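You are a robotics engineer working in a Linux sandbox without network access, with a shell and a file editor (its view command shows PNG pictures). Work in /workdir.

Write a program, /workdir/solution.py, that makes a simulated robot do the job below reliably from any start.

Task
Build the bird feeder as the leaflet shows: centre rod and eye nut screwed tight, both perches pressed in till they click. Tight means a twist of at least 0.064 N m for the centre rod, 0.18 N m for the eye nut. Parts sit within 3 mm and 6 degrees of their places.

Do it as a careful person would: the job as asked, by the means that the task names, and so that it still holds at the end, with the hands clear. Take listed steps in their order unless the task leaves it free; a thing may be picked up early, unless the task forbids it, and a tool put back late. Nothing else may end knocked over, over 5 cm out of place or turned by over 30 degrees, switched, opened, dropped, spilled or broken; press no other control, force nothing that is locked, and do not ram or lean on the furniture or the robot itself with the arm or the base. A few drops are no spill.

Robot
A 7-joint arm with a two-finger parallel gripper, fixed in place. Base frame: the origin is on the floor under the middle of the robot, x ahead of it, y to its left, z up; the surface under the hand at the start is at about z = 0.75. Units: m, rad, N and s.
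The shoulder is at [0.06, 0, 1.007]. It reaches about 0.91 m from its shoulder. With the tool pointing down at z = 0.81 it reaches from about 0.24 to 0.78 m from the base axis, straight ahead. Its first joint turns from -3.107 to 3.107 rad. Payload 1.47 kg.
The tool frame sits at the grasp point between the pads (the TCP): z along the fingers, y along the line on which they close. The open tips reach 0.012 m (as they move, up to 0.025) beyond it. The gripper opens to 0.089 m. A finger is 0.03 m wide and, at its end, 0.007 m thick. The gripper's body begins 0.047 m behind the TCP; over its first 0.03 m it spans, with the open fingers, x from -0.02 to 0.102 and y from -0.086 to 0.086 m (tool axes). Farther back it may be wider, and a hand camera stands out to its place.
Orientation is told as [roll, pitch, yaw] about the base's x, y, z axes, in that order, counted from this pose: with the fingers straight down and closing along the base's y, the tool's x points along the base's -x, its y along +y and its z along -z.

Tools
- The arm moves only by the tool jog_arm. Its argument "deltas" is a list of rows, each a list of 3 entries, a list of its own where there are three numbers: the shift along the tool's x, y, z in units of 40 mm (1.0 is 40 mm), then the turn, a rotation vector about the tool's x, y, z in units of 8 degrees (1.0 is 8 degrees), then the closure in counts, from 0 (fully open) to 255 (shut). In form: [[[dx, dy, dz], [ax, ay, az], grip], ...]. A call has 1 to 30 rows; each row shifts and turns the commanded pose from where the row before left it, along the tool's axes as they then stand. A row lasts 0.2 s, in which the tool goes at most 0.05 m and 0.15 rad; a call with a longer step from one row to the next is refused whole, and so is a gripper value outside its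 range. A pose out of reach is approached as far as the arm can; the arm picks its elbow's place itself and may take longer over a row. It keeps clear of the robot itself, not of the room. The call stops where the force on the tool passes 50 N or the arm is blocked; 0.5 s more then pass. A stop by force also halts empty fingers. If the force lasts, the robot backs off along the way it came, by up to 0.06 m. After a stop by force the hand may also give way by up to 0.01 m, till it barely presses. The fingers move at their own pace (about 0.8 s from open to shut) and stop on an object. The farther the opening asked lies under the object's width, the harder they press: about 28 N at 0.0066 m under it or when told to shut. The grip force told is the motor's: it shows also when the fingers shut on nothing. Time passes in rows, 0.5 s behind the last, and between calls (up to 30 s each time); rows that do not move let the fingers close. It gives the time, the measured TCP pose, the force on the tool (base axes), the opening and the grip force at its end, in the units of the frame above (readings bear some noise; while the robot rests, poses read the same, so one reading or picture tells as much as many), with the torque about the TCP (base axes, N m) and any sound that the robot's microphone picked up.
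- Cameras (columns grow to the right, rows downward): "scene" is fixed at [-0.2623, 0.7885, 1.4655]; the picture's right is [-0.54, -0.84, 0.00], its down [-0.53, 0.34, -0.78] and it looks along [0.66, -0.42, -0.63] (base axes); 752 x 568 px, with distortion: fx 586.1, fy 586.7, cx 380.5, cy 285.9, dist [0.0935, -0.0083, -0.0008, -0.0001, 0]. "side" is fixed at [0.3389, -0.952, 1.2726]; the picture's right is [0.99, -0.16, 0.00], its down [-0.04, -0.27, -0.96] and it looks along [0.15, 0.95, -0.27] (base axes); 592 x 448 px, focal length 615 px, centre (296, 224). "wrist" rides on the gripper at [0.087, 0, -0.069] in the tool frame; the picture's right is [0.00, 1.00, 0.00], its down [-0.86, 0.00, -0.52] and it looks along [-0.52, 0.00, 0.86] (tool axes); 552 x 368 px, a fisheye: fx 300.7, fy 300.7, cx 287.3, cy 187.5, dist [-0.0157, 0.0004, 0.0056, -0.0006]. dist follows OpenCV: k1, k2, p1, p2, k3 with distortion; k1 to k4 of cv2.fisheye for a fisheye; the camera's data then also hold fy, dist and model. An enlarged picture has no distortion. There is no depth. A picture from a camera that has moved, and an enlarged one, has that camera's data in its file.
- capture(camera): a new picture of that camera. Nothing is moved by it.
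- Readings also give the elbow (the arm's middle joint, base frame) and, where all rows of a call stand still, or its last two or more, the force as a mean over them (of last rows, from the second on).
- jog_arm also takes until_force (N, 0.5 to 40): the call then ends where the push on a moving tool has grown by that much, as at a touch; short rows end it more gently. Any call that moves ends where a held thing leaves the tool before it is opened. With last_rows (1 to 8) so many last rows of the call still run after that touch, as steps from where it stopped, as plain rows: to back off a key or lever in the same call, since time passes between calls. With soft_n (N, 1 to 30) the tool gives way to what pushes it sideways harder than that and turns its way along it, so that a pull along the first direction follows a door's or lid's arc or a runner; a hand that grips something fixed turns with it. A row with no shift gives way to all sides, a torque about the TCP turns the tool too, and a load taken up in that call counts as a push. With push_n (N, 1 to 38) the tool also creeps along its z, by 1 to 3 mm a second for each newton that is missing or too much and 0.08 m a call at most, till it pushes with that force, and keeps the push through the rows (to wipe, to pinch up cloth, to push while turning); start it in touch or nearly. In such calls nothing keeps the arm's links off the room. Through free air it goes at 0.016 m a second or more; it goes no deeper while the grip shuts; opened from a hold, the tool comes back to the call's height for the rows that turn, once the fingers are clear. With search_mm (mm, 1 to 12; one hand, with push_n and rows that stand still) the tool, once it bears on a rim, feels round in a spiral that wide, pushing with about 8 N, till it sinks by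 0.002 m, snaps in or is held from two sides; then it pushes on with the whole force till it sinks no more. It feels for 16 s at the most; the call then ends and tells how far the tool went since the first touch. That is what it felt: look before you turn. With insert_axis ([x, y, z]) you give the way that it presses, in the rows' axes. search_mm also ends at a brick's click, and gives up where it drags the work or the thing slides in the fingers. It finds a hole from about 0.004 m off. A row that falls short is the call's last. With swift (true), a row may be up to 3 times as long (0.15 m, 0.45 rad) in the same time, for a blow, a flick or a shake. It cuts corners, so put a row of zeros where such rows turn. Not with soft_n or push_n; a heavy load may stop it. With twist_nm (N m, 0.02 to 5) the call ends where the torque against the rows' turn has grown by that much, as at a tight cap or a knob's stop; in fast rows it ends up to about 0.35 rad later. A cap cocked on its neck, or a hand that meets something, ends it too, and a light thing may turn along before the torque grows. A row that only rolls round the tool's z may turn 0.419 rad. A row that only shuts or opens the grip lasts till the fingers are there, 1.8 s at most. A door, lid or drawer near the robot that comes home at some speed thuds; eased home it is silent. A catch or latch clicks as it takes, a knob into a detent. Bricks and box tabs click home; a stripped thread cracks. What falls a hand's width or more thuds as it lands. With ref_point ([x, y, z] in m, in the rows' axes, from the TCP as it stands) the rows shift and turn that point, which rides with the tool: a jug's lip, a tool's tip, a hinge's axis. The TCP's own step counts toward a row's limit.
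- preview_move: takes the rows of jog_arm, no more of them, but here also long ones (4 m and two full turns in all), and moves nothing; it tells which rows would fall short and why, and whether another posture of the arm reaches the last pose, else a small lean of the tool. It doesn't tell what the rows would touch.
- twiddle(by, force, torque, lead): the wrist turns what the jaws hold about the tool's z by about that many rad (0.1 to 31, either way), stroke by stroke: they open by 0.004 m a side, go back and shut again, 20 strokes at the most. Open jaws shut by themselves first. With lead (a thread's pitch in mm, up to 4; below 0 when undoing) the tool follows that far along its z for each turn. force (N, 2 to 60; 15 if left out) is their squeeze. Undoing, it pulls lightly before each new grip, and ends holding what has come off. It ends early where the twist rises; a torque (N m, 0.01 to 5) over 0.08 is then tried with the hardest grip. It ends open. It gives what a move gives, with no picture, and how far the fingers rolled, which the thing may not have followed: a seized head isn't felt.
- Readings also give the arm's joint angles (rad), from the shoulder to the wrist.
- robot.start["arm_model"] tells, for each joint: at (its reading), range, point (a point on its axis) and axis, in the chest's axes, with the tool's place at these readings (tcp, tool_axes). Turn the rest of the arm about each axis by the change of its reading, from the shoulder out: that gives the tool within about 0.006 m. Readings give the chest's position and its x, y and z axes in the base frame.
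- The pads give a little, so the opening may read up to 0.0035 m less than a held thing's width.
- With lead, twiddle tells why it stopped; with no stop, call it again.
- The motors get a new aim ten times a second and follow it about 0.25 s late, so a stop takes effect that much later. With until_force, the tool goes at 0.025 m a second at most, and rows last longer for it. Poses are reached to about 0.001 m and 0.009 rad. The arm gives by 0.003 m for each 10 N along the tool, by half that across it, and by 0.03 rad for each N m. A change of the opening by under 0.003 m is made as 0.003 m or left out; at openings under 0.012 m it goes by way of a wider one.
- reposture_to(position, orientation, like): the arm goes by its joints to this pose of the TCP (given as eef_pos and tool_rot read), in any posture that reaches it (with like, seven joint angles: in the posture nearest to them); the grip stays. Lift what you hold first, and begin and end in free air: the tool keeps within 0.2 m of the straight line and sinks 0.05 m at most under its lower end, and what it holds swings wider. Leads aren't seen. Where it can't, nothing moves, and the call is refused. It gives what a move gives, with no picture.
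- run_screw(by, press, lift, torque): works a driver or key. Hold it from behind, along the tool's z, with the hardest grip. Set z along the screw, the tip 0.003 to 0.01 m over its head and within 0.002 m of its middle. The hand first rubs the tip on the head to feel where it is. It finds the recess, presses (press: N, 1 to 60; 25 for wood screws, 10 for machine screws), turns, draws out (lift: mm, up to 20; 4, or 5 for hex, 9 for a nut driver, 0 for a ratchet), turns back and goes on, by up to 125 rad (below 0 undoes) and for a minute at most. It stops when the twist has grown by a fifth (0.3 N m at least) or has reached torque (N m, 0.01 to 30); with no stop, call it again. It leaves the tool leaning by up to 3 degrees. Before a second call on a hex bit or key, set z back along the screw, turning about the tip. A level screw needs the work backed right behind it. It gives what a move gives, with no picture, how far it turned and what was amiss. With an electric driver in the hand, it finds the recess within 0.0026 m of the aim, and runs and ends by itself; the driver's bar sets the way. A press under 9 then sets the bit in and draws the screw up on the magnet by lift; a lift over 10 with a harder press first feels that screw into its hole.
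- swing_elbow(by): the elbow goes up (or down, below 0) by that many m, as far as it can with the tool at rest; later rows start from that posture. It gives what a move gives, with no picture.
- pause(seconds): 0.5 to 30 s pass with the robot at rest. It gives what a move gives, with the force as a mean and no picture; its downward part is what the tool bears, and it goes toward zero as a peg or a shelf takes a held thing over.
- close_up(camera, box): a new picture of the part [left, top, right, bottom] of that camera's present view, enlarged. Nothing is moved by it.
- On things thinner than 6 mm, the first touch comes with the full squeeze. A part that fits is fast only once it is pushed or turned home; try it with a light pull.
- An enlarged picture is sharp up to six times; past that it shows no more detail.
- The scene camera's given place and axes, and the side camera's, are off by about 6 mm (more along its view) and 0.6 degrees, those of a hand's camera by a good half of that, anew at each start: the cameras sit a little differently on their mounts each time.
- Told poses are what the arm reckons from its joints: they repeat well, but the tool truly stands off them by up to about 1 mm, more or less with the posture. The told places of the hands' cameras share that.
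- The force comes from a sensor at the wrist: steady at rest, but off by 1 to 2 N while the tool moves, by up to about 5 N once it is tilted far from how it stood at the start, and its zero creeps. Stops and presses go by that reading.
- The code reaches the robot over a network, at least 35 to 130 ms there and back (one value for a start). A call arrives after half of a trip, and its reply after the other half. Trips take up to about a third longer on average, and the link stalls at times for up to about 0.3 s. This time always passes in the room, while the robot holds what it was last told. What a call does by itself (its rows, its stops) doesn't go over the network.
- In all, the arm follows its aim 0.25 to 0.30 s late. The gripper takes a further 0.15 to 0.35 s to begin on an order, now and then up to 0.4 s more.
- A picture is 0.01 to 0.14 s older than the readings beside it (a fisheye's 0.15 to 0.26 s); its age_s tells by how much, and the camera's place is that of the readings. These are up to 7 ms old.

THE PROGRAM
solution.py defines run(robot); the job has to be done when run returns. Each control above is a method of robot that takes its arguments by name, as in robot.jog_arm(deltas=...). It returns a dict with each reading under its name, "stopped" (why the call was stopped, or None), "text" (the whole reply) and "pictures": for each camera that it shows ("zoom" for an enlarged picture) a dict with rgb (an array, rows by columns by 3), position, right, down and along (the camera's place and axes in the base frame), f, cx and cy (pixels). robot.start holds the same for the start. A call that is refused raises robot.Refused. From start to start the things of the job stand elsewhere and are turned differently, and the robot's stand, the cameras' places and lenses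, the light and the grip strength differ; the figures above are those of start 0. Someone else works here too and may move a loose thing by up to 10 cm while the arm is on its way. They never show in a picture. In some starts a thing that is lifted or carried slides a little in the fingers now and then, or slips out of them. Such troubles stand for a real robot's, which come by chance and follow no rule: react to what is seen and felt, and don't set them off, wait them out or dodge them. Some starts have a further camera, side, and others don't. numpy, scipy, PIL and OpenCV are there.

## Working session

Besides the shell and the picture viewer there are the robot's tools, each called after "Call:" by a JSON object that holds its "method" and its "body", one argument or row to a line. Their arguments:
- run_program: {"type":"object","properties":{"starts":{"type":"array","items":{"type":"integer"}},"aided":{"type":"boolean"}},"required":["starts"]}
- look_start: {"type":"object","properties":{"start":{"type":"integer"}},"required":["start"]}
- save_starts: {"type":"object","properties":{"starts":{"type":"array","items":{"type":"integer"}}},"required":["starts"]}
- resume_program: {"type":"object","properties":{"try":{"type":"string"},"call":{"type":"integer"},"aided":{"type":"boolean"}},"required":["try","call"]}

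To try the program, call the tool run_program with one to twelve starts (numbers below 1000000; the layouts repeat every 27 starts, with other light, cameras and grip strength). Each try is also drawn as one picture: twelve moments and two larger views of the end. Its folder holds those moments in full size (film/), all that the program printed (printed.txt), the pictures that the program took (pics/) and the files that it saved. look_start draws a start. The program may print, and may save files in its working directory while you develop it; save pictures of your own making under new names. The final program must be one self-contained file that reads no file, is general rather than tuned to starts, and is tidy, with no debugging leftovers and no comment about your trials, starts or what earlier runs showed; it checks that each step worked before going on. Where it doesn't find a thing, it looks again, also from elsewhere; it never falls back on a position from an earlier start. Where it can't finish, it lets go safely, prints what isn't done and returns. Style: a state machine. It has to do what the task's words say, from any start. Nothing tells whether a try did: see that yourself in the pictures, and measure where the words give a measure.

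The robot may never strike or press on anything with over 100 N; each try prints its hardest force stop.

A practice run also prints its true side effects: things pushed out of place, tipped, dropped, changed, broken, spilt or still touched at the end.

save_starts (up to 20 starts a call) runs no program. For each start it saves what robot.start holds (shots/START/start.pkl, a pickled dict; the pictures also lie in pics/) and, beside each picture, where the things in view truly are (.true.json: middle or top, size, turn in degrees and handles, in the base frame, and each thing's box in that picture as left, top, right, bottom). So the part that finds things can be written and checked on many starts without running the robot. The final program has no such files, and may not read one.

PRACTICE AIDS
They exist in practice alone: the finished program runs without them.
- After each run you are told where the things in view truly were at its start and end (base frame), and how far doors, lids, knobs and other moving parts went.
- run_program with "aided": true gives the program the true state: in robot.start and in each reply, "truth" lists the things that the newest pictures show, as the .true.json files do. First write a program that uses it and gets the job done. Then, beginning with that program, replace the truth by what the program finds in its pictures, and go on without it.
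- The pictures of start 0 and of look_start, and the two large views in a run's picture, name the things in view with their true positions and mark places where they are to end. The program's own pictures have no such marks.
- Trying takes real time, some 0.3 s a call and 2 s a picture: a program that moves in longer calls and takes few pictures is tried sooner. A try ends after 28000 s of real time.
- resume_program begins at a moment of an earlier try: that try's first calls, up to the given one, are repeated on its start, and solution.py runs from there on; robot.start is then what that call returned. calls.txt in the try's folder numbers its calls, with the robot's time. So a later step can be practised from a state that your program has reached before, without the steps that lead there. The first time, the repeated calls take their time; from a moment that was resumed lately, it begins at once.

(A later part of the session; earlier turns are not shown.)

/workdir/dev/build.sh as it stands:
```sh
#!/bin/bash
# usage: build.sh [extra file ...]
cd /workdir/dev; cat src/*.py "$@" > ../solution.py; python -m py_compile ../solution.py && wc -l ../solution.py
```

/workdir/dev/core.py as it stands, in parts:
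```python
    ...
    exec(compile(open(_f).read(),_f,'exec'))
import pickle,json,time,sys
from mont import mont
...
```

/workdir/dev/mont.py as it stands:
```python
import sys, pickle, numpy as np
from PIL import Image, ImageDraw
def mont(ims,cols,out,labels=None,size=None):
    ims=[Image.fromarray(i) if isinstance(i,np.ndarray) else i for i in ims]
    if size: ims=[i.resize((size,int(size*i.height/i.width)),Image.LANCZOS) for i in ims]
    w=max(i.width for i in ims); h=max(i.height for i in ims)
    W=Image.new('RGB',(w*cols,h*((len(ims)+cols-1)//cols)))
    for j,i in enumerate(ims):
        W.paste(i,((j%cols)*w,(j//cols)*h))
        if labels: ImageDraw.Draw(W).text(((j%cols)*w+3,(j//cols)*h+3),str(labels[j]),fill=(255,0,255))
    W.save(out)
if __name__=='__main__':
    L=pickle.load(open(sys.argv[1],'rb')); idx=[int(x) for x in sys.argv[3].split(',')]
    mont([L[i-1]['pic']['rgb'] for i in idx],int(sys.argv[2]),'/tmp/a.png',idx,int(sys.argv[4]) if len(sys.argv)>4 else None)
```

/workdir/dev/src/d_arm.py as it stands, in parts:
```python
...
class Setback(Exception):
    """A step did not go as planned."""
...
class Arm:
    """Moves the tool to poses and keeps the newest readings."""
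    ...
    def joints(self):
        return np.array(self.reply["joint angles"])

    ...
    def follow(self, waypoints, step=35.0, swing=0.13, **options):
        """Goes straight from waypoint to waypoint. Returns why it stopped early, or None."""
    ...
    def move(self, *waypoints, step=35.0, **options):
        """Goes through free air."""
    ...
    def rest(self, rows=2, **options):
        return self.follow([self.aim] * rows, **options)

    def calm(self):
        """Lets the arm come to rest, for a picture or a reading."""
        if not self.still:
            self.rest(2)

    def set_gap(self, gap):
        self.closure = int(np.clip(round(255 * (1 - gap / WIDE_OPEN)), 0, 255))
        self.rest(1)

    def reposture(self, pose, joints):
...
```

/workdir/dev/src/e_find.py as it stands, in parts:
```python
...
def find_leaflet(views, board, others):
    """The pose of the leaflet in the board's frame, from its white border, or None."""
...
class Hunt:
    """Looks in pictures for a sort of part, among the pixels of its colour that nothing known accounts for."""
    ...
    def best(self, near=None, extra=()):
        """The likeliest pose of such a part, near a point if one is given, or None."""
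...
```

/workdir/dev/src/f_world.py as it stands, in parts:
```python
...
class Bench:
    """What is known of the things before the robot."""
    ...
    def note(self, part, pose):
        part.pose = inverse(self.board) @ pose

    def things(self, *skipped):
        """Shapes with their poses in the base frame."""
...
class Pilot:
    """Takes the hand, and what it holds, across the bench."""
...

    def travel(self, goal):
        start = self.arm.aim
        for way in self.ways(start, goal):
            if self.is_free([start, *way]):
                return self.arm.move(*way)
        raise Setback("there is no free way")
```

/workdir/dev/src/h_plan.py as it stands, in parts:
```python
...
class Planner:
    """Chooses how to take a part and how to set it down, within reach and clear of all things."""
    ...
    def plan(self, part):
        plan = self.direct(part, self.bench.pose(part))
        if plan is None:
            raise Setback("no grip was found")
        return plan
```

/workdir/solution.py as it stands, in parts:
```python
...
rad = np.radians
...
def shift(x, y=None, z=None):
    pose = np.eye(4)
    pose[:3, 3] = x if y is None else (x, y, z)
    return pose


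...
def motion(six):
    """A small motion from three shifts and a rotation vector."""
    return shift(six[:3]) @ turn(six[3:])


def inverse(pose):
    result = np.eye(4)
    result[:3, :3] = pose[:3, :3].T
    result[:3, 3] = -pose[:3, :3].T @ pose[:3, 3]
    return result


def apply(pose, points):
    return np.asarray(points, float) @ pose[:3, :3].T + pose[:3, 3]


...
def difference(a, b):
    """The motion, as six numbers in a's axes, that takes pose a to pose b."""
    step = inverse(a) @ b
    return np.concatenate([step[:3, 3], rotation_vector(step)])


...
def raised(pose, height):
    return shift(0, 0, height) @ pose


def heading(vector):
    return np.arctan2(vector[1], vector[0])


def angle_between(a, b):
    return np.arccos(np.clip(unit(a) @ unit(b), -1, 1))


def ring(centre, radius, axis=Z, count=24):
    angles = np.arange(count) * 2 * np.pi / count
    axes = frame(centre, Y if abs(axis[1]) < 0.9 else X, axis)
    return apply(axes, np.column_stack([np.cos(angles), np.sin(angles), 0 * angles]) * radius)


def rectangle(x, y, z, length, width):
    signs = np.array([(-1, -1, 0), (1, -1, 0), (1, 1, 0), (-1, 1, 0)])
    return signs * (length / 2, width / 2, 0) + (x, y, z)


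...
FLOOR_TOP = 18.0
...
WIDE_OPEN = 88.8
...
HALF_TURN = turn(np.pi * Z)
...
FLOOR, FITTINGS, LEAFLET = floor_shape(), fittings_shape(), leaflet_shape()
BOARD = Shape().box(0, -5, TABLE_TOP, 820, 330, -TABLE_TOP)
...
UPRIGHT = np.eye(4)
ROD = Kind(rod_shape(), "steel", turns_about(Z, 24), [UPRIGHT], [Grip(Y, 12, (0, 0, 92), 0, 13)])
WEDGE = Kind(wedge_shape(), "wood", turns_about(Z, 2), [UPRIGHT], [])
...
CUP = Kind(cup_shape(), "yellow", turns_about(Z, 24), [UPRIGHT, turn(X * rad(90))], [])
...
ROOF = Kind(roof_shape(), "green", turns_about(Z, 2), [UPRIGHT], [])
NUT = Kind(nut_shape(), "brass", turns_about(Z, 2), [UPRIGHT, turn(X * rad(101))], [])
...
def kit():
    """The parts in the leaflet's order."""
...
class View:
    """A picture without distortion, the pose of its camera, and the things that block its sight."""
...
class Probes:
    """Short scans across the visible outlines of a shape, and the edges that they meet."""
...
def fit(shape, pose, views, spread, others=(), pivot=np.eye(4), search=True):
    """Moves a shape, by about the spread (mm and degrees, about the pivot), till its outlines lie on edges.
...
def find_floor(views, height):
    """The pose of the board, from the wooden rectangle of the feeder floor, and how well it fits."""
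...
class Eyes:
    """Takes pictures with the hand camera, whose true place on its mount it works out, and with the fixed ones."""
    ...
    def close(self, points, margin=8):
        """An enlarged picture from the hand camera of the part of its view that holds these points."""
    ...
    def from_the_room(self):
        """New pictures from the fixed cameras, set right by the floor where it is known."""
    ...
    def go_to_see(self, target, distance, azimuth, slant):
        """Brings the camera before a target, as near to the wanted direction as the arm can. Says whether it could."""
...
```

```bash
cd /workdir/dev; cat > src/i_build.py <<'EOF'
# ----------------------------------------------------------------------------------------------
# The job, as a state machine: each state does one step, checks it and names the next state
# ----------------------------------------------------------------------------------------------
def ball(centre, radius):
    return np.concatenate([ring(centre, radius, axis, 8) for axis in (X, Y, Z)])


class Builder:
    def __init__(self, robot):
        self.arm, self.bench = Arm(robot), Bench()
        self.pilot, self.planner = Pilot(self.arm, self.bench), Planner(self.arm, self.bench)
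        self.eyes = Eyes(robot, self.arm, self.bench, self.pilot)
        self.views = [View(picture) for picture in robot.start["pictures"].values()]
        self.part = self.plan = None

    # ---- getting to know the bench ----

    def find_board(self):
        board = find_floor(self.views, self.bench.level)
        self.bench.board = board if board[:3, 1] @ board[:3, 3] > 0 else board @ HALF_TURN
        return self.calibrate

    def calibrate(self):
        board, views = self.bench.board, []
        way_round = 1 if self.arm.joints[6] < 0 else -1
        for azimuth, slant in ((40, 31), (110, 10), (180, 25), (250, 42), (320, 15)):
            if self.eyes.go_to_see(apply(board, FLOOR_TOP * Z), 330, heading(board[:3, 3]) - way_round * rad(azimuth), rad(slant)):
                views.append(self.eyes.close(apply(board, FLOOR.corners), 14))
        self.bench.board, miss = self.eyes.calibrate(views, board)
        trace("miss", miss, deg6(difference(UPRIGHT, self.eyes.correction)))
        return self.survey

    def survey(self):
        bench, views = self.bench, []
        for x in (-330, -110, 110, 330):
            if self.eyes.go_to_see(apply(bench.board, (x, 0, 0)), 380, heading(-bench.board[:3, 1]), 0):
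                views.append(self.eyes.close(apply(bench.board, rectangle(x, 10, 0, 480, 480)), 0))
        bench.leaflet = find_leaflet(views + self.eyes.from_the_room()[:1], bench.board, bench.things())
        for part in sorted(bench.parts, key=lambda part: -np.ptp(part.shape.bounds, axis=0).prod()):
            if part.pose is None:
                hunt = Hunt(part.kind, views, bench)
                pose = hunt.best()
                if pose is not None:
                    bench.note(part, pose)
                    trace(part.name, part.pose[:3, 3], np.degrees(angle_between(part.pose[:3, 2], Z)), hunt.dbg)
                else:
                    trace(part.name, "not found")
        return self.choose

    # ---- one part ----

    def choose(self):
        self.part = next((part for part in self.bench.parts if not part.fitted), None)
        return self.locate if self.part else None

    def look_round(self, part, sides=((0, 10), (80, 38))):
        """Close pictures of a part from above and from one side."""
        pose = self.bench.pose(part)
        centre, radius = apply(pose, part.shape.centre), np.linalg.norm(np.ptp(part.shape.bounds, axis=0)) / 2
        views = []
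        for azimuth, slant in sides:
            if self.eyes.go_to_see(centre, 190 + 1.3 * radius, heading(centre) + rad(140 + azimuth), rad(slant)):
                views.append(self.eyes.close(ball(centre, radius + 8), 4))
        return views

    def locate(self):
        part, bench = self.part, self.bench
        self.views = self.look_round(part)
        pose = bench.pose(part)
        if part.kind in (WEDGE, CUP, ROOF, NUT):
            hunt = Hunt(part.kind, self.views, bench, part)
            seen = hunt.best(pose[:3, 3], [pose])
            if seen is None:
                raise Setback("it is not where it was")
            trace(hunt.dbg)
        else:
            seen, share, _ = fit(part.shape, pose, self.views, (2.5, 2.5, 1, 2, 2, 2), bench.things(part))
            trace(share)
        show(self.views, part.shape, seen, bench.things(part))
        trace("moved", deg6(difference(pose, seen)))
        bench.note(part, seen)
        return self.take

    def take(self):
        part, bench, arm = self.part, self.bench, self.arm
        self.plan = plan = self.planner.plan(part)
        tool = plan.take.pose @ plan.grip.pose
        arm.closure_for(plan.take.opening)
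        self.pilot.travel(raised(tool, 48))
        view = self.eyes.close(apply(plan.take.pose, part.shape.corners), 14)
        level = inverse(plan.take.pose) @ shift(apply(plan.take.pose, part.shape.centre))
        seen = fit(part.shape, plan.take.pose, [view], (2, 2, 0.3, 0.5, 0.5, 2), bench.things(part), level)
        show([view], part.shape, seen.pose, bench.things(part))
        trace("hover", seen.share, deg6(difference(plan.take.pose @ level, seen.pose @ level)))
        if seen.share < 0.3:
            raise Setback("it is not where it was")
        pose = fit(part.shape, plan.take.pose, [view, *self.views], (1, 1, 1, 1, 1, 1), bench.things(part), level,
                   search=False).pose
        tool = pose @ plan.grip.pose
        stopped = arm.follow([raised(tool, 40), tool], step=5, until_force=5)
        if stopped:
            raise Setback(f"the fingers met something: {stopped}")
        arm.adjust(tool)
        arm.set_gap(0)
        trace("gap", arm.gap, arm.force, deg6(difference(tool, arm.pose)))
        if not plan.grip.width - 3.5 < arm.gap < plan.grip.width + 1.5:
            raise Setback("the fingers did not get it")
        self.pilot.load = part
        self.pilot.held = inverse(plan.grip.pose @ motion(difference(tool, arm.pose) * (1, 0, 1, 0, 1, 0)))
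        arm.move(raised(arm.aim, 25), step=6)
        return self.carry

    def carry(self):
        goal = self.plan.put.pose
        self.target = inverse(self.bench.board) @ goal
        self.pilot.travel(self.tool_at(self.part.entry - self.part.release + 15))
        return self.line_up

    def tool_at(self, height):
        """The tool's pose with the held part so high over its target."""
        return raised(self.bench.board @ self.target, height) @ inverse(self.pilot.held)

    def line_up(self):
        part, bench, arm, pilot = self.part, self.bench, self.arm, self.pilot
        arm.calm()
        pose = arm.pose @ pilot.held
        views = [self.eyes.close(apply(pose, part.shape.corners), 10),
                 self.eyes.close(apply(bench.board, FLOOR.corners), 5)]
        seen = fit(part.shape, pose, views[:1], (2, 0.4, 1, 0.4, 2, 0.4), bench.things(part, BOARD), inverse(pilot.held))
        held = inverse(arm.pose) @ seen.pose
        trace("held", seen.share, deg6(difference(UPRIGHT, held @ inverse(pilot.held))))
        pilot.held = held
        others = [*bench.things(part, FLOOR, BOARD), (part.shape, seen.pose)]
        floor = fit(FLOOR, bench.board, views, (1.5, 1.5, 0.5, 0.1, 0.1, 0.3), others)
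        trace("floor", floor.share, deg6(difference(bench.board, floor.pose)))
        show(views[:1], part.shape, seen.pose, bench.things(part, BOARD))
        show(views[1:], FLOOR, floor.pose, others)
        bench.board = floor.pose
        return self.seat

    def height(self):
        """How high the held part is over its target."""
        centre = self.part.shape.centre
        return (apply(self.arm.pose @ self.pilot.held, centre) - apply(self.bench.board @ self.target, centre))[2]

    def state(self, tag):
        trace(tag, self.height(), deg6(difference(self.bench.board @ self.target, self.arm.pose @ self.pilot.held)),
              self.arm.force, self.arm.gap, self.arm.reply["stopped"], self.arm.sounds)

    def seat(self):
        part, arm = self.part, self.arm
        top = self.tool_at(part.entry - part.release + 3)
        arm.move(top, step=8)
        arm.adjust(top)
        self.state("over")
        arm.follow([raised(arm.aim, -(part.entry - part.release + 6))], step=2, until_force=4)
        self.state("down")
        if part.kind is ROD:
            arm.call("twiddle", by=31, force=15, torque=0.1, lead=1.0)
            trace(arm.reply["text"][:900])
            self.state("twiddle")
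            arm.call("twiddle", by=31, force=15, torque=0.1, lead=1.0)
            trace(arm.reply["text"][:900])
            self.state("twiddle")
            arm.aim = arm.pose
        return self.release

    def release(self):
        part, arm = self.part, self.arm
        self.bench.note(part, arm.pose @ self.pilot.held)
        arm.set_gap(self.plan.put.opening)
        self.pilot.load = None
        arm.move(raised(arm.aim, 40), step=8)
        part.pose = part.place
        part.fitted = True
        return self.check

    def check(self):
        part = self.part
        views = self.look_round(part, ((20, 40),))
        seen = fit(part.shape, self.bench.pose(part), views, (0.5, 0.5, 5, 2, 2, 0.5), self.bench.things(part, FLOOR))
        show(views, part.shape, seen.pose, self.bench.things(part, FLOOR))
        trace("check", seen.share, deg6(difference(self.bench.pose(part), seen.pose)))
        return self.choose


EOF
python - <<'EOF'
s=open('src/d_arm.py').read()
s=s.replace('''    def set_gap(self, gap):
        self.closure = int(np.clip(round(255 * (1 - gap / WIDE_OPEN)), 0, 255))
        self.rest(1)
''','''    def adjust(self, goal, tries=3):
        """Shifts the commanded pose by what the arm still misses a near goal by."""
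        for _ in range(tries):
            self.calm()
            miss = difference(self.pose, goal)
            if np.linalg.norm(miss[:3]) < 0.35 and np.linalg.norm(miss[3:]) < 0.0035:
                return
            self.follow([self.aim @ motion(0.8 * miss)])

    def closure_for(self, gap):
        """Sets the opening that the next rows ask for."""
        self.closure = int(np.clip(round(255 * (1 - gap / WIDE_OPEN)), 0, 255))

    def set_gap(self, gap):
        self.closure_for(gap)
        self.rest(1)

    def raise_elbow(self):
        """Undoes the elbow's drift to the side."""
        if abs(self.joints[2] * np.sin(self.joints[1])) > 0.2:
            before = self.joints, self.reply["clock"], self.reply["elbow"][2]
            self.call("swing_elbow", by=0.15)
            trace("elbow", before, self.joints, self.reply["clock"], self.reply["elbow"][2], deg6(difference(self.aim, self.pose)))
''')
open('src/d_arm.py','w').write(s)
s=open('src/f_world.py').read()
s=s.replace("                return self.arm.move(*way)","                self.arm.move(*way)\n                return self.arm.raise_elbow()")
s=s.replace('''    def travel(self, goal):
''','''    def travel(self, goal):
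''')
open('src/f_world.py','w').write(s)
EOF
cat > harness.py <<'EOF'
# ---------------- development harness ----------------
import base64, io, pickle, zlib, os, traceback
np.set_printoptions(suppress=True, linewidth=200, precision=2)
DEV = {"calls": 0, "n": 0, "robot": None, "log": None, "b": None}
def deg6(d): return (np.array(d) * [1, 1, 1, 57.3, 57.3, 57.3]).round(2)
def trace(*a):
    f = lambda x: f"{x:.2f}" if isinstance(x, (float, np.floating)) else x
    if DEV["log"] is None: DEV["log"] = open("trace.txt", "w")
    print("   ", *map(f, a), file=DEV["log"], flush=True)
def show(views, shape, pose, others=()):
    for v in views:
        im = v.rgb.copy()
        for u in Probes(shape, pose, v, others, 2).pixels: cv2.circle(im, tuple(int(round(a * 8)) for a in u), 7, (0, 255, 255), -1, cv2.LINE_AA, 3)
        DEV["n"] += 1; cv2.imwrite(f"show_{DEV['calls']:04d}_{DEV['n']:03d}.jpg", im[..., ::-1])
class Proxy:
    def __init__(s, robot): s._r = robot; s.start = robot.start; s.Refused = robot.Refused
    def __getattr__(s, name):
        def call(**k):
            DEV["calls"] += 1
            r = getattr(s._r, name)(**k)
            with open("replies.txt", "a") as f: print(DEV["calls"], name, {a: b for a, b in k.items() if a != "deltas"}, len(k.get("deltas", [])), r["text"][:1500].replace("\n", " | "), file=f)
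            return r
        return call
def _named():
    g = globals(); d = {}
    for n, v in list(g.items()):
        if isinstance(v, (Kind, Shape)): d[n] = v
        if isinstance(v, Kind): d[n + ".shape"] = v.shape
    d["robot"] = DEV["robot"]; return d
class P(pickle.Pickler):
    def persistent_id(s, o):
        if isinstance(o, type) and o.__name__ in globals() and globals()[o.__name__] is o: return "class:" + o.__name__
        return s.ids.get(id(o))
class U(pickle.Unpickler):
    def persistent_load(s, k): return globals()[k[6:]] if k.startswith("class:") else _named()[k]
View.__getstate__ = lambda s: {k: v for k, v in s.__dict__.items() if k not in ("smooth", "tones")}
def _set(s, d):
    s.__dict__.update(d); s.smooth = cv2.GaussianBlur(s.rgb.astype(np.float32), (0, 0), 0.8); s.tones = np.log(s.smooth + 25)
View.__setstate__ = _set
def dump(o):
    f = io.BytesIO(); p = P(f); p.ids = {id(v): k for k, v in _named().items()}; p.dump(o); return zlib.compress(f.getvalue(), 1)
def load(data): return U(io.BytesIO(zlib.decompress(data))).load()
def on_state(b, state):
    name = state.__name__; part = b.part.name if b.part else ""
    trace(f"[{DEV['calls']}] t={b.arm.reply['clock']:.0f} {name} {part}")
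    open(f"ck_{DEV['calls']:04d}_{name}.bin", "wb").write(dump((b, name, DEV["calls"])))
    if STOP and eval(STOP): raise SystemExit
def run(robot):
    DEV["robot"] = Proxy(robot)
    if RESUME:
        b, name, DEV["calls"] = load(base64.b64decode(RESUME)); state = getattr(b, START or name)
        for part, fresh in zip(b.bench.parts, kit()): part.place, part.entry, part.release = fresh.place, fresh.entry, fresh.release
        if "patch" in globals(): patch(b)
    else:
        b = Builder(DEV["robot"]); state = b.find_board
    try:
        if hasattr(b, "work"): b.work(state)
        else:
            while state: on_state(b, state); state = state()
    except SystemExit: pass
    except Exception: trace(traceback.format_exc()[-1200:]); print("CRASH")
    trace("end", b.arm.reply["clock"])
EOF
cat > mk.py <<'EOF'
#!/usr/bin/env python
"""mk.py [--resume run:call[:state]] [--stop expr] [--start state] [extra.py ...] -> dev solution.py"""
import argparse,glob,base64,py_compile
ap=argparse.ArgumentParser(); ap.add_argument('--resume'); ap.add_argument('--stop',default=''); ap.add_argument('--start',default=''); ap.add_argument('extra',nargs='*'); a=ap.parse_args()
s=''.join(open(f).read() for f in sorted(glob.glob('/workdir/dev/src/*.py')))+open('/workdir/dev/harness.py').read()+''.join(open(f).read() for f in a.extra)
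r=''
if a.resume:
    run,call,*st=a.resume.split(':'); f=sorted(glob.glob(f'/workdir/runs/{run}*/ck_{int(call):04d}_{st[0] if st else "*"}.bin')); print(f); r=base64.b64encode(open(f[0],'rb').read()).decode()
open('/workdir/solution.py','w').write(s+f'\nSTOP={a.stop!r}\nSTART={a.start!r}\nRESUME={r!r}\n'); py_compile.compile('/workdir/solution.py',doraise=True)
EOF
chmod +x mk.py; rm build.sh
python - <<'EOF'
s=open('core.py').read()
s=s.replace("import pickle,json,time,sys","exec(open(_d+'/harness.py').read())\ndef trace(*a): print('   ',*a)\ndef show(*a): pass\ndef ck(run,call,st='*'): return load(open(sorted(glob.glob(f'/workdir/runs/{run}*/ck_{call:04d}_{st}.bin'))[0],'rb').read())[0]\nimport pickle,json,time,sys")
open('core.py','w').write(s)
EOF
cat > sh.py <<'EOF'
"""sh.py run first last [size] [cols] -> /tmp/a.png montage of show_ pictures"""
import sys,glob
from PIL import Image
from mont import mont
fs=[f for r in sys.argv[1].split(',') for f in sorted(glob.glob(f'/workdir/runs/{r}*/show_*.jpg')) if int(sys.argv[2])<=int(f.split('show_')[1][:4])<=int(sys.argv[3])]
size=int(sys.argv[4]) if len(sys.argv)>4 else 400
mont([Image.open(f) for f in fs],int(sys.argv[5]) if len(sys.argv)>5 else 4,'/tmp/a.png',[f.split('show_')[1][:4] for f in fs],size); print(len(fs))
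EOF
./mk.py --stop "name=='seat' and 'wedge' in part"
```

```text
(no output)
```

Call:
{"method": "run_program", "body": {
  "starts": [0],
  "aided": true
}}

```text
start 0: the program ran to its end; ended at 217 s after 51 calls; force stops 0; side effects: none; picture: runs/011_start0/film.png
truly, at the start (base frame, m): seed wedge middle [0.185, 0.66, 0.78], turned -163.0 degrees; gable wall middle [0.23, 0.619, 0.82], turned -45.0 degrees; clear pane middle [0.324, 0.656, 0.796], turned -45.0 degrees; trough board middle [0.59, 0.081, 0.78], turned -45.0 degrees; seed cup middle [0.56, 0.256, 0.778], turned 34.0 degrees; gable wall middle [0.286, 0.562, 0.82], turned 135.0 degrees; clear pane middle [0.352, 0.684, 0.796], turned -45.0 degrees; trough board middle [0.619, 0.11, 0.78], turned -45.0 degrees; seed cup middle [0.503, 0.565, 0.778], turned 60.0 degrees; feeder roof middle [0.776, 0.214, 0.79], turned 148.0 degrees; centre rod middle [0.276, 0.438, 0.835], turned -45.0 degrees; perch middle [0.661, 0.138, 0.775], turned -45.0 degrees; perch middle [0.687, 0.163, 0.775], turned -45.0 degrees; eye nut middle [0.215, 0.424, 0.769], turned -27.0 degrees; feeder floor middle [0.474, 0.389, 0.778], turned -45.0 degrees; feeder project board middle [0.47, 0.385, 0.764], turned -45.0 degrees
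truly, at the end (base frame, m): seed wedge middle [0.185, 0.66, 0.78], turned -163.0 degrees; gable wall middle [0.23, 0.619, 0.82], turned -45.0 degrees; clear pane middle [0.324, 0.656, 0.796], turned -45.0 degrees; trough board middle [0.59, 0.081, 0.78], turned -45.0 degrees; seed cup middle [0.56, 0.256, 0.778], turned 34.0 degrees; gable wall middle [0.286, 0.562, 0.82], turned 135.0 degrees; clear pane middle [0.352, 0.685, 0.796], turned -45.0 degrees; trough board middle [0.619, 0.11, 0.78], turned -45.0 degrees; seed cup middle [0.503, 0.565, 0.778], turned 60.0 degrees; feeder roof middle [0.776, 0.214, 0.79], turned 148.0 degrees; centre rod middle [0.473, 0.389, 0.842], turned -166.0 degrees; perch middle [0.661, 0.138, 0.775], turned -45.0 degrees; perch middle [0.687, 0.163, 0.775], turned -45.0 degrees; eye nut middle [0.215, 0.424, 0.769], turned -27.0 degrees; feeder floor middle [0.473, 0.389, 0.778], turned -45.0 degrees; feeder project board middle [0.47, 0.385, 0.764], turned -45.0 degrees
CRASH
```

```bash
cd /workdir/runs; cat $(ls -d 0*|tail -1)/trace.txt
```

```text
    [0] t=0 find_board 
    [0] t=0 calibrate 
    elbow (array([ 0.74,  0.64, -0.38,  1.16,  0.38,  1.5 ,  0.9 ]), 14.4, 1.214) [ 0.74  0.64 -0.38  1.17  0.38  1.5   0.9 ] 15.30 1.21 [ 0.13  0.48 -0.22  0.06 -0.08 -0.06]
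    elbow (array([ 1.25,  0.58, -0.68,  1.23,  0.16,  1.65,  2.37]), 19.0, 1.2291) [ 1.24  0.57 -0.65  1.23  0.15  1.65  2.38] 20.30 1.23 [-0.33 -0.43 -0.11 -0.24  0.08 -0.15]
    miss 0.12 [-0.53 -1.39 -3.   -0.06 -0.29  0.1 ]
    [12] t=20 survey 
    elbow (array([ 1.  ,  0.38, -1.05,  1.71,  0.87,  0.97, -1.15]), 34.8, 1.269) [ 0.88  0.32 -0.88  1.72  0.77  0.92 -1.1 ] 35.80 1.27 [-0.17 -0.33  0.06 -0.08 -0.02 -0.16]
    roof [336.98  90.38   1.21] 0.06 (0.89, 0.95, 2)
    seed wedge [-396.37  -12.21    6.71] 2.33 (0.75, 0.82, 1)
    first seed cup [-103.29  147.09   -0.43] 1.69 (0.69, 0.79, 6)
    second seed cup [155.89 -32.94   3.97] 2.58 (0.44, 0.75, 4)
    eye nut not found
    [23] t=36 choose 
    [23] t=36 locate centre rod
    0.81
    moved [ 0.15 -0.13 -0.87  0.12 -0.13  0.  ]
    [27] t=52 take centre rod
    hover 0.79 [-0.47  0.38 -0.16  0.26  0.34  0.01]
    gap 11.50 [ 0.81 -0.28  0.17] [ 0.05  0.16  0.13 -0.16  0.15 -0.03]
    [34] t=65 carry centre rod
    [36] t=74 line_up centre rod
    held 0.85 [-2.34 -0.62  2.3  -0.    2.23  0.  ]
    floor 0.93 [ 0.1  -0.39  0.01  0.    0.02  0.44]
    [39] t=75 seat centre rod
    over 13.05 [-0.44  0.14 13.05  0.01  0.39  0.41] [ 0.1 -0.1 -1. ] 11.50 None 
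    down 4.16 [ 2.47 -0.17  4.16  0.01  0.28  0.13] [ 2.  -1.6  0.2] 11.50 stopped in row 6: the force on the tool changed by as much as was asked; the commanded pose now lies on the row's line, as far along as the tool got 
    clock: 148.5
eef_pos: [0.4721, 0.3905, 0.8769]
tool_rot: [-0.047, 0.003, 0.604]
wrist_force: [0.2, 0.1, 0.1]
mean force: [0.73, -0.06, 0.02]
moment: [-0.02, 0.04, 0.01]
finger_gap: 0.0192
grip_force: 0.0
joint angles: [1.407, 0.545, -0.757, 1.735, 0.372, 1.033, 3.063]
elbow: [0.1259, 0.176, 1.2381]
chest position: [-0.0002, 0.0003, 1.007]
chest axes: [[1.0, 0.0, 0.0], [0.0, 1.0, 0.0], [0.0, 0.0, 1.0]]
fingers rolled: 20.595
strokes: 7
    twiddle 1.97 [ 4.46 -2.03  2.11 -3.85 -0.06 79.07] [ 0.73 -0.06  0.02] 19.20 None 
    clock: 213.5
eef_pos: [0.4727, 0.3911, 0.8768]
tool_rot: [-0.077, 0.011, 0.592]
wrist_force: [0.2, 0.1, 0.3]
mean force: [0.22, -0.25, 0.14]
moment: [-0.02, 0.03, 0.01]
finger_gap: 0.0184
grip_force: 0.0
joint angles: [1.471, 0.593, -0.838, 1.712, 0.408, 1.066, 3.06]
elbow: [0.1181, 0.188, 1.2302]
chest position: [-0.0002, 0.0003, 1.007]
chest axes: [[1.0, 0.0, 0.0], [0.0, 1.0, 0.0], [0.0, 0.0, 1.0]]
fingers rolled: 15.708
strokes: 6
    twiddle 1.94 [ 7.4  -2.71  2.25 -5.6  -0.83 78.34] [ 0.22 -0.25  0.14] 18.40 None 
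    [49] t=214 release centre rod
    [51] t=217 check centre rod
    Traceback (most recent call last):
  File "solution.py", line 1561, in run
    while state: on_state(b, state); state = state()
                                             ~~~~~^^
  File "solution.py", line 1496, in check
    views = self.look_round(part, ((20, 40),))
  File "solution.py", line 1378, in look_round
    if self.eyes.go_to_see(centre, 190 + 1.3 * radius, heading(centre) + rad(140 + azimuth), rad(slant)):
       ~~~~~~~~~~~~~~~~~~~^^^^^^^^^^^^^^^^^^^^^^^^^^^^^^^^^^^^^^^^^^^^^^^^^^^^^^^^^^^^^^^^^^^^^^^^^^^^^^
  File "solution.py", line 1208, in go_to_see
    self.pilot.travel(tool)
    ~~~~~~~~~~~~~~~~~^^^^^^
  File "solution.py", line 1147, in travel
    raise Setback("there is no free way")
<run_path>.Setback: there is no free way

    end 216.60
```

```bash
cd /workdir/dev; grep -n twiddle ../runs/011_start0/replies.txt | cut -c1-120; sed -n '40,50p' ../runs/011_start0/replies.txt | cut -c1-330; python sh.py 011 0 60 450 5
```

```text
48:48 twiddle {'by': 31, 'force': 15, 'torque': 0.1, 'lead': 1.0} 0 clock: 148.5 | eef_pos: [0.4721, 0.3905, 0.8769] | t
49:49 twiddle {'by': 31, 'force': 15, 'torque': 0.1, 'lead': 1.0} 0 clock: 213.5 | eef_pos: [0.4727, 0.3911, 0.8768] | t
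40 jog_arm {} 2 clock: 76.7 | eef_pos: [0.471, 0.3913, 0.8877] | tool_rot: [0.0, -0.037, -0.78] | wrist_force: [0.1, 0.0, -0.8] | moment: [-0.01, 0.03, 0.0] | finger_gap: 0.0115 | grip_force: 28.2 | joint angles: [1.045, 0.415, -0.314, 1.751, 0.106, 0.995, -1.663] | elbow: [0.1561, 0.1339, 1.2548] | joints allow a turn about the
41 jog_arm {} 2 clock: 77.7 | eef_pos: [0.4711, 0.3913, 0.8879] | tool_rot: [0.0, -0.037, -0.78] | wrist_force: [0.1, 0.0, -1.0] | mean force: [0.2, -0.03, -0.83] | moment: [0.0, 0.02, 0.01] | finger_gap: 0.0115 | grip_force: 28.5 | joint angles: [1.045, 0.415, -0.314, 1.751, 0.106, 0.995, -1.663] | elbow: [0.1561, 0.1339, 1.254
42 jog_arm {} 1 clock: 78.5 | eef_pos: [0.4711, 0.3912, 0.8879] | tool_rot: [0.0, -0.037, -0.78] | wrist_force: [0.3, -0.2, -1.0] | moment: [0.02, 0.05, 0.01] | finger_gap: 0.0115 | grip_force: 28.5 | joint angles: [1.045, 0.415, -0.314, 1.751, 0.106, 0.995, -1.663] | elbow: [0.1561, 0.1339, 1.2548] | joints allow a turn about t
43 jog_arm {} 2 clock: 79.5 | eef_pos: [0.4711, 0.3912, 0.8878] | tool_rot: [0.0, -0.037, -0.78] | wrist_force: [0.0, 0.0, -0.8] | mean force: [0.19, -0.01, -0.81] | moment: [-0.01, 0.0, 0.01] | finger_gap: 0.0115 | grip_force: 28.4 | joint angles: [1.045, 0.415, -0.314, 1.751, 0.106, 0.995, -1.663] | elbow: [0.1561, 0.1339, 1.2
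44 jog_arm {} 1 clock: 80.3 | eef_pos: [0.4701, 0.3919, 0.8873] | tool_rot: [0.0, -0.037, -0.78] | wrist_force: [0.3, 0.2, -0.7] | moment: [-0.03, 0.05, 0.01] | finger_gap: 0.0115 | grip_force: 27.9 | joint angles: [1.047, 0.415, -0.314, 1.752, 0.106, 0.993, -1.662] | elbow: [0.1561, 0.1339, 1.2548] | joints allow a turn about t
45 jog_arm {} 2 clock: 81.3 | eef_pos: [0.4702, 0.3918, 0.8874] | tool_rot: [0.0, -0.037, -0.78] | wrist_force: [0.3, 0.0, -0.7] | mean force: [0.18, 0.17, -0.67] | moment: [0.01, 0.04, 0.0] | finger_gap: 0.0115 | grip_force: 27.8 | joint angles: [1.047, 0.415, -0.314, 1.752, 0.106, 0.993, -1.662] | elbow: [0.1561, 0.1339, 1.254
46 jog_arm {} 1 clock: 82.2 | eef_pos: [0.4712, 0.3914, 0.888] | tool_rot: [0.0, -0.028, -0.77] | wrist_force: [0.1, -0.1, -1.0] | moment: [0.01, 0.01, 0.0] | finger_gap: 0.0115 | grip_force: 28.4 | joint angles: [1.038, 0.415, -0.311, 1.747, 0.115, 0.998, -1.681] | elbow: [0.157, 0.133, 1.2549] | joints allow a turn about the t
47 jog_arm {'until_force': 4} 8 clock: 84.0 | eef_pos: [0.4729, 0.3893, 0.8791] | tool_rot: [0.0, -0.03, -0.775] | wrist_force: [2.0, -1.6, 0.2] | moment: [0.01, 0.02, 0.02] | finger_gap: 0.0115 | grip_force: 28.0 | joint angles: [1.033, 0.426, -0.307, 1.761, 0.115, 0.974, -1.679] | elbow: [0.159, 0.1351, 1.253] | joints allow a
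48 twiddle {'by': 31, 'force': 15, 'torque': 0.1, 'lead': 1.0} 0 clock: 148.5 | eef_pos: [0.4721, 0.3905, 0.8769] | tool_rot: [-0.047, 0.003, 0.604] | wrist_force: [0.2, 0.1, 0.1] | mean force: [0.73, -0.06, 0.02] | moment: [-0.02, 0.04, 0.01] | finger_gap: 0.0192 | grip_force: 0.0 | joint angles: [1.407, 0.545, -0.757, 1.735, 0
49 twiddle {'by': 31, 'force': 15, 'torque': 0.1, 'lead': 1.0} 0 clock: 213.5 | eef_pos: [0.4727, 0.3911, 0.8768] | tool_rot: [-0.077, 0.011, 0.592] | wrist_force: [0.2, 0.1, 0.3] | mean force: [0.22, -0.25, 0.14] | moment: [-0.02, 0.03, 0.01] | finger_gap: 0.0184 | grip_force: 0.0 | joint angles: [1.471, 0.593, -0.838, 1.712, 0
50 jog_arm {} 1 clock: 214.9 | eef_pos: [0.4727, 0.3911, 0.8769] | tool_rot: [-0.077, 0.011, 0.592] | wrist_force: [0.2, 0.0, 0.2] | mean force: [0.05, 0.12, 0.14] | moment: [-0.01, 0.03, 0.01] | finger_gap: 0.0157 | grip_force: 0.0 | joint angles: [1.471, 0.593, -0.838, 1.712, 0.408, 1.066, 3.06] | elbow: [0.1181, 0.188, 1.2302
5
```

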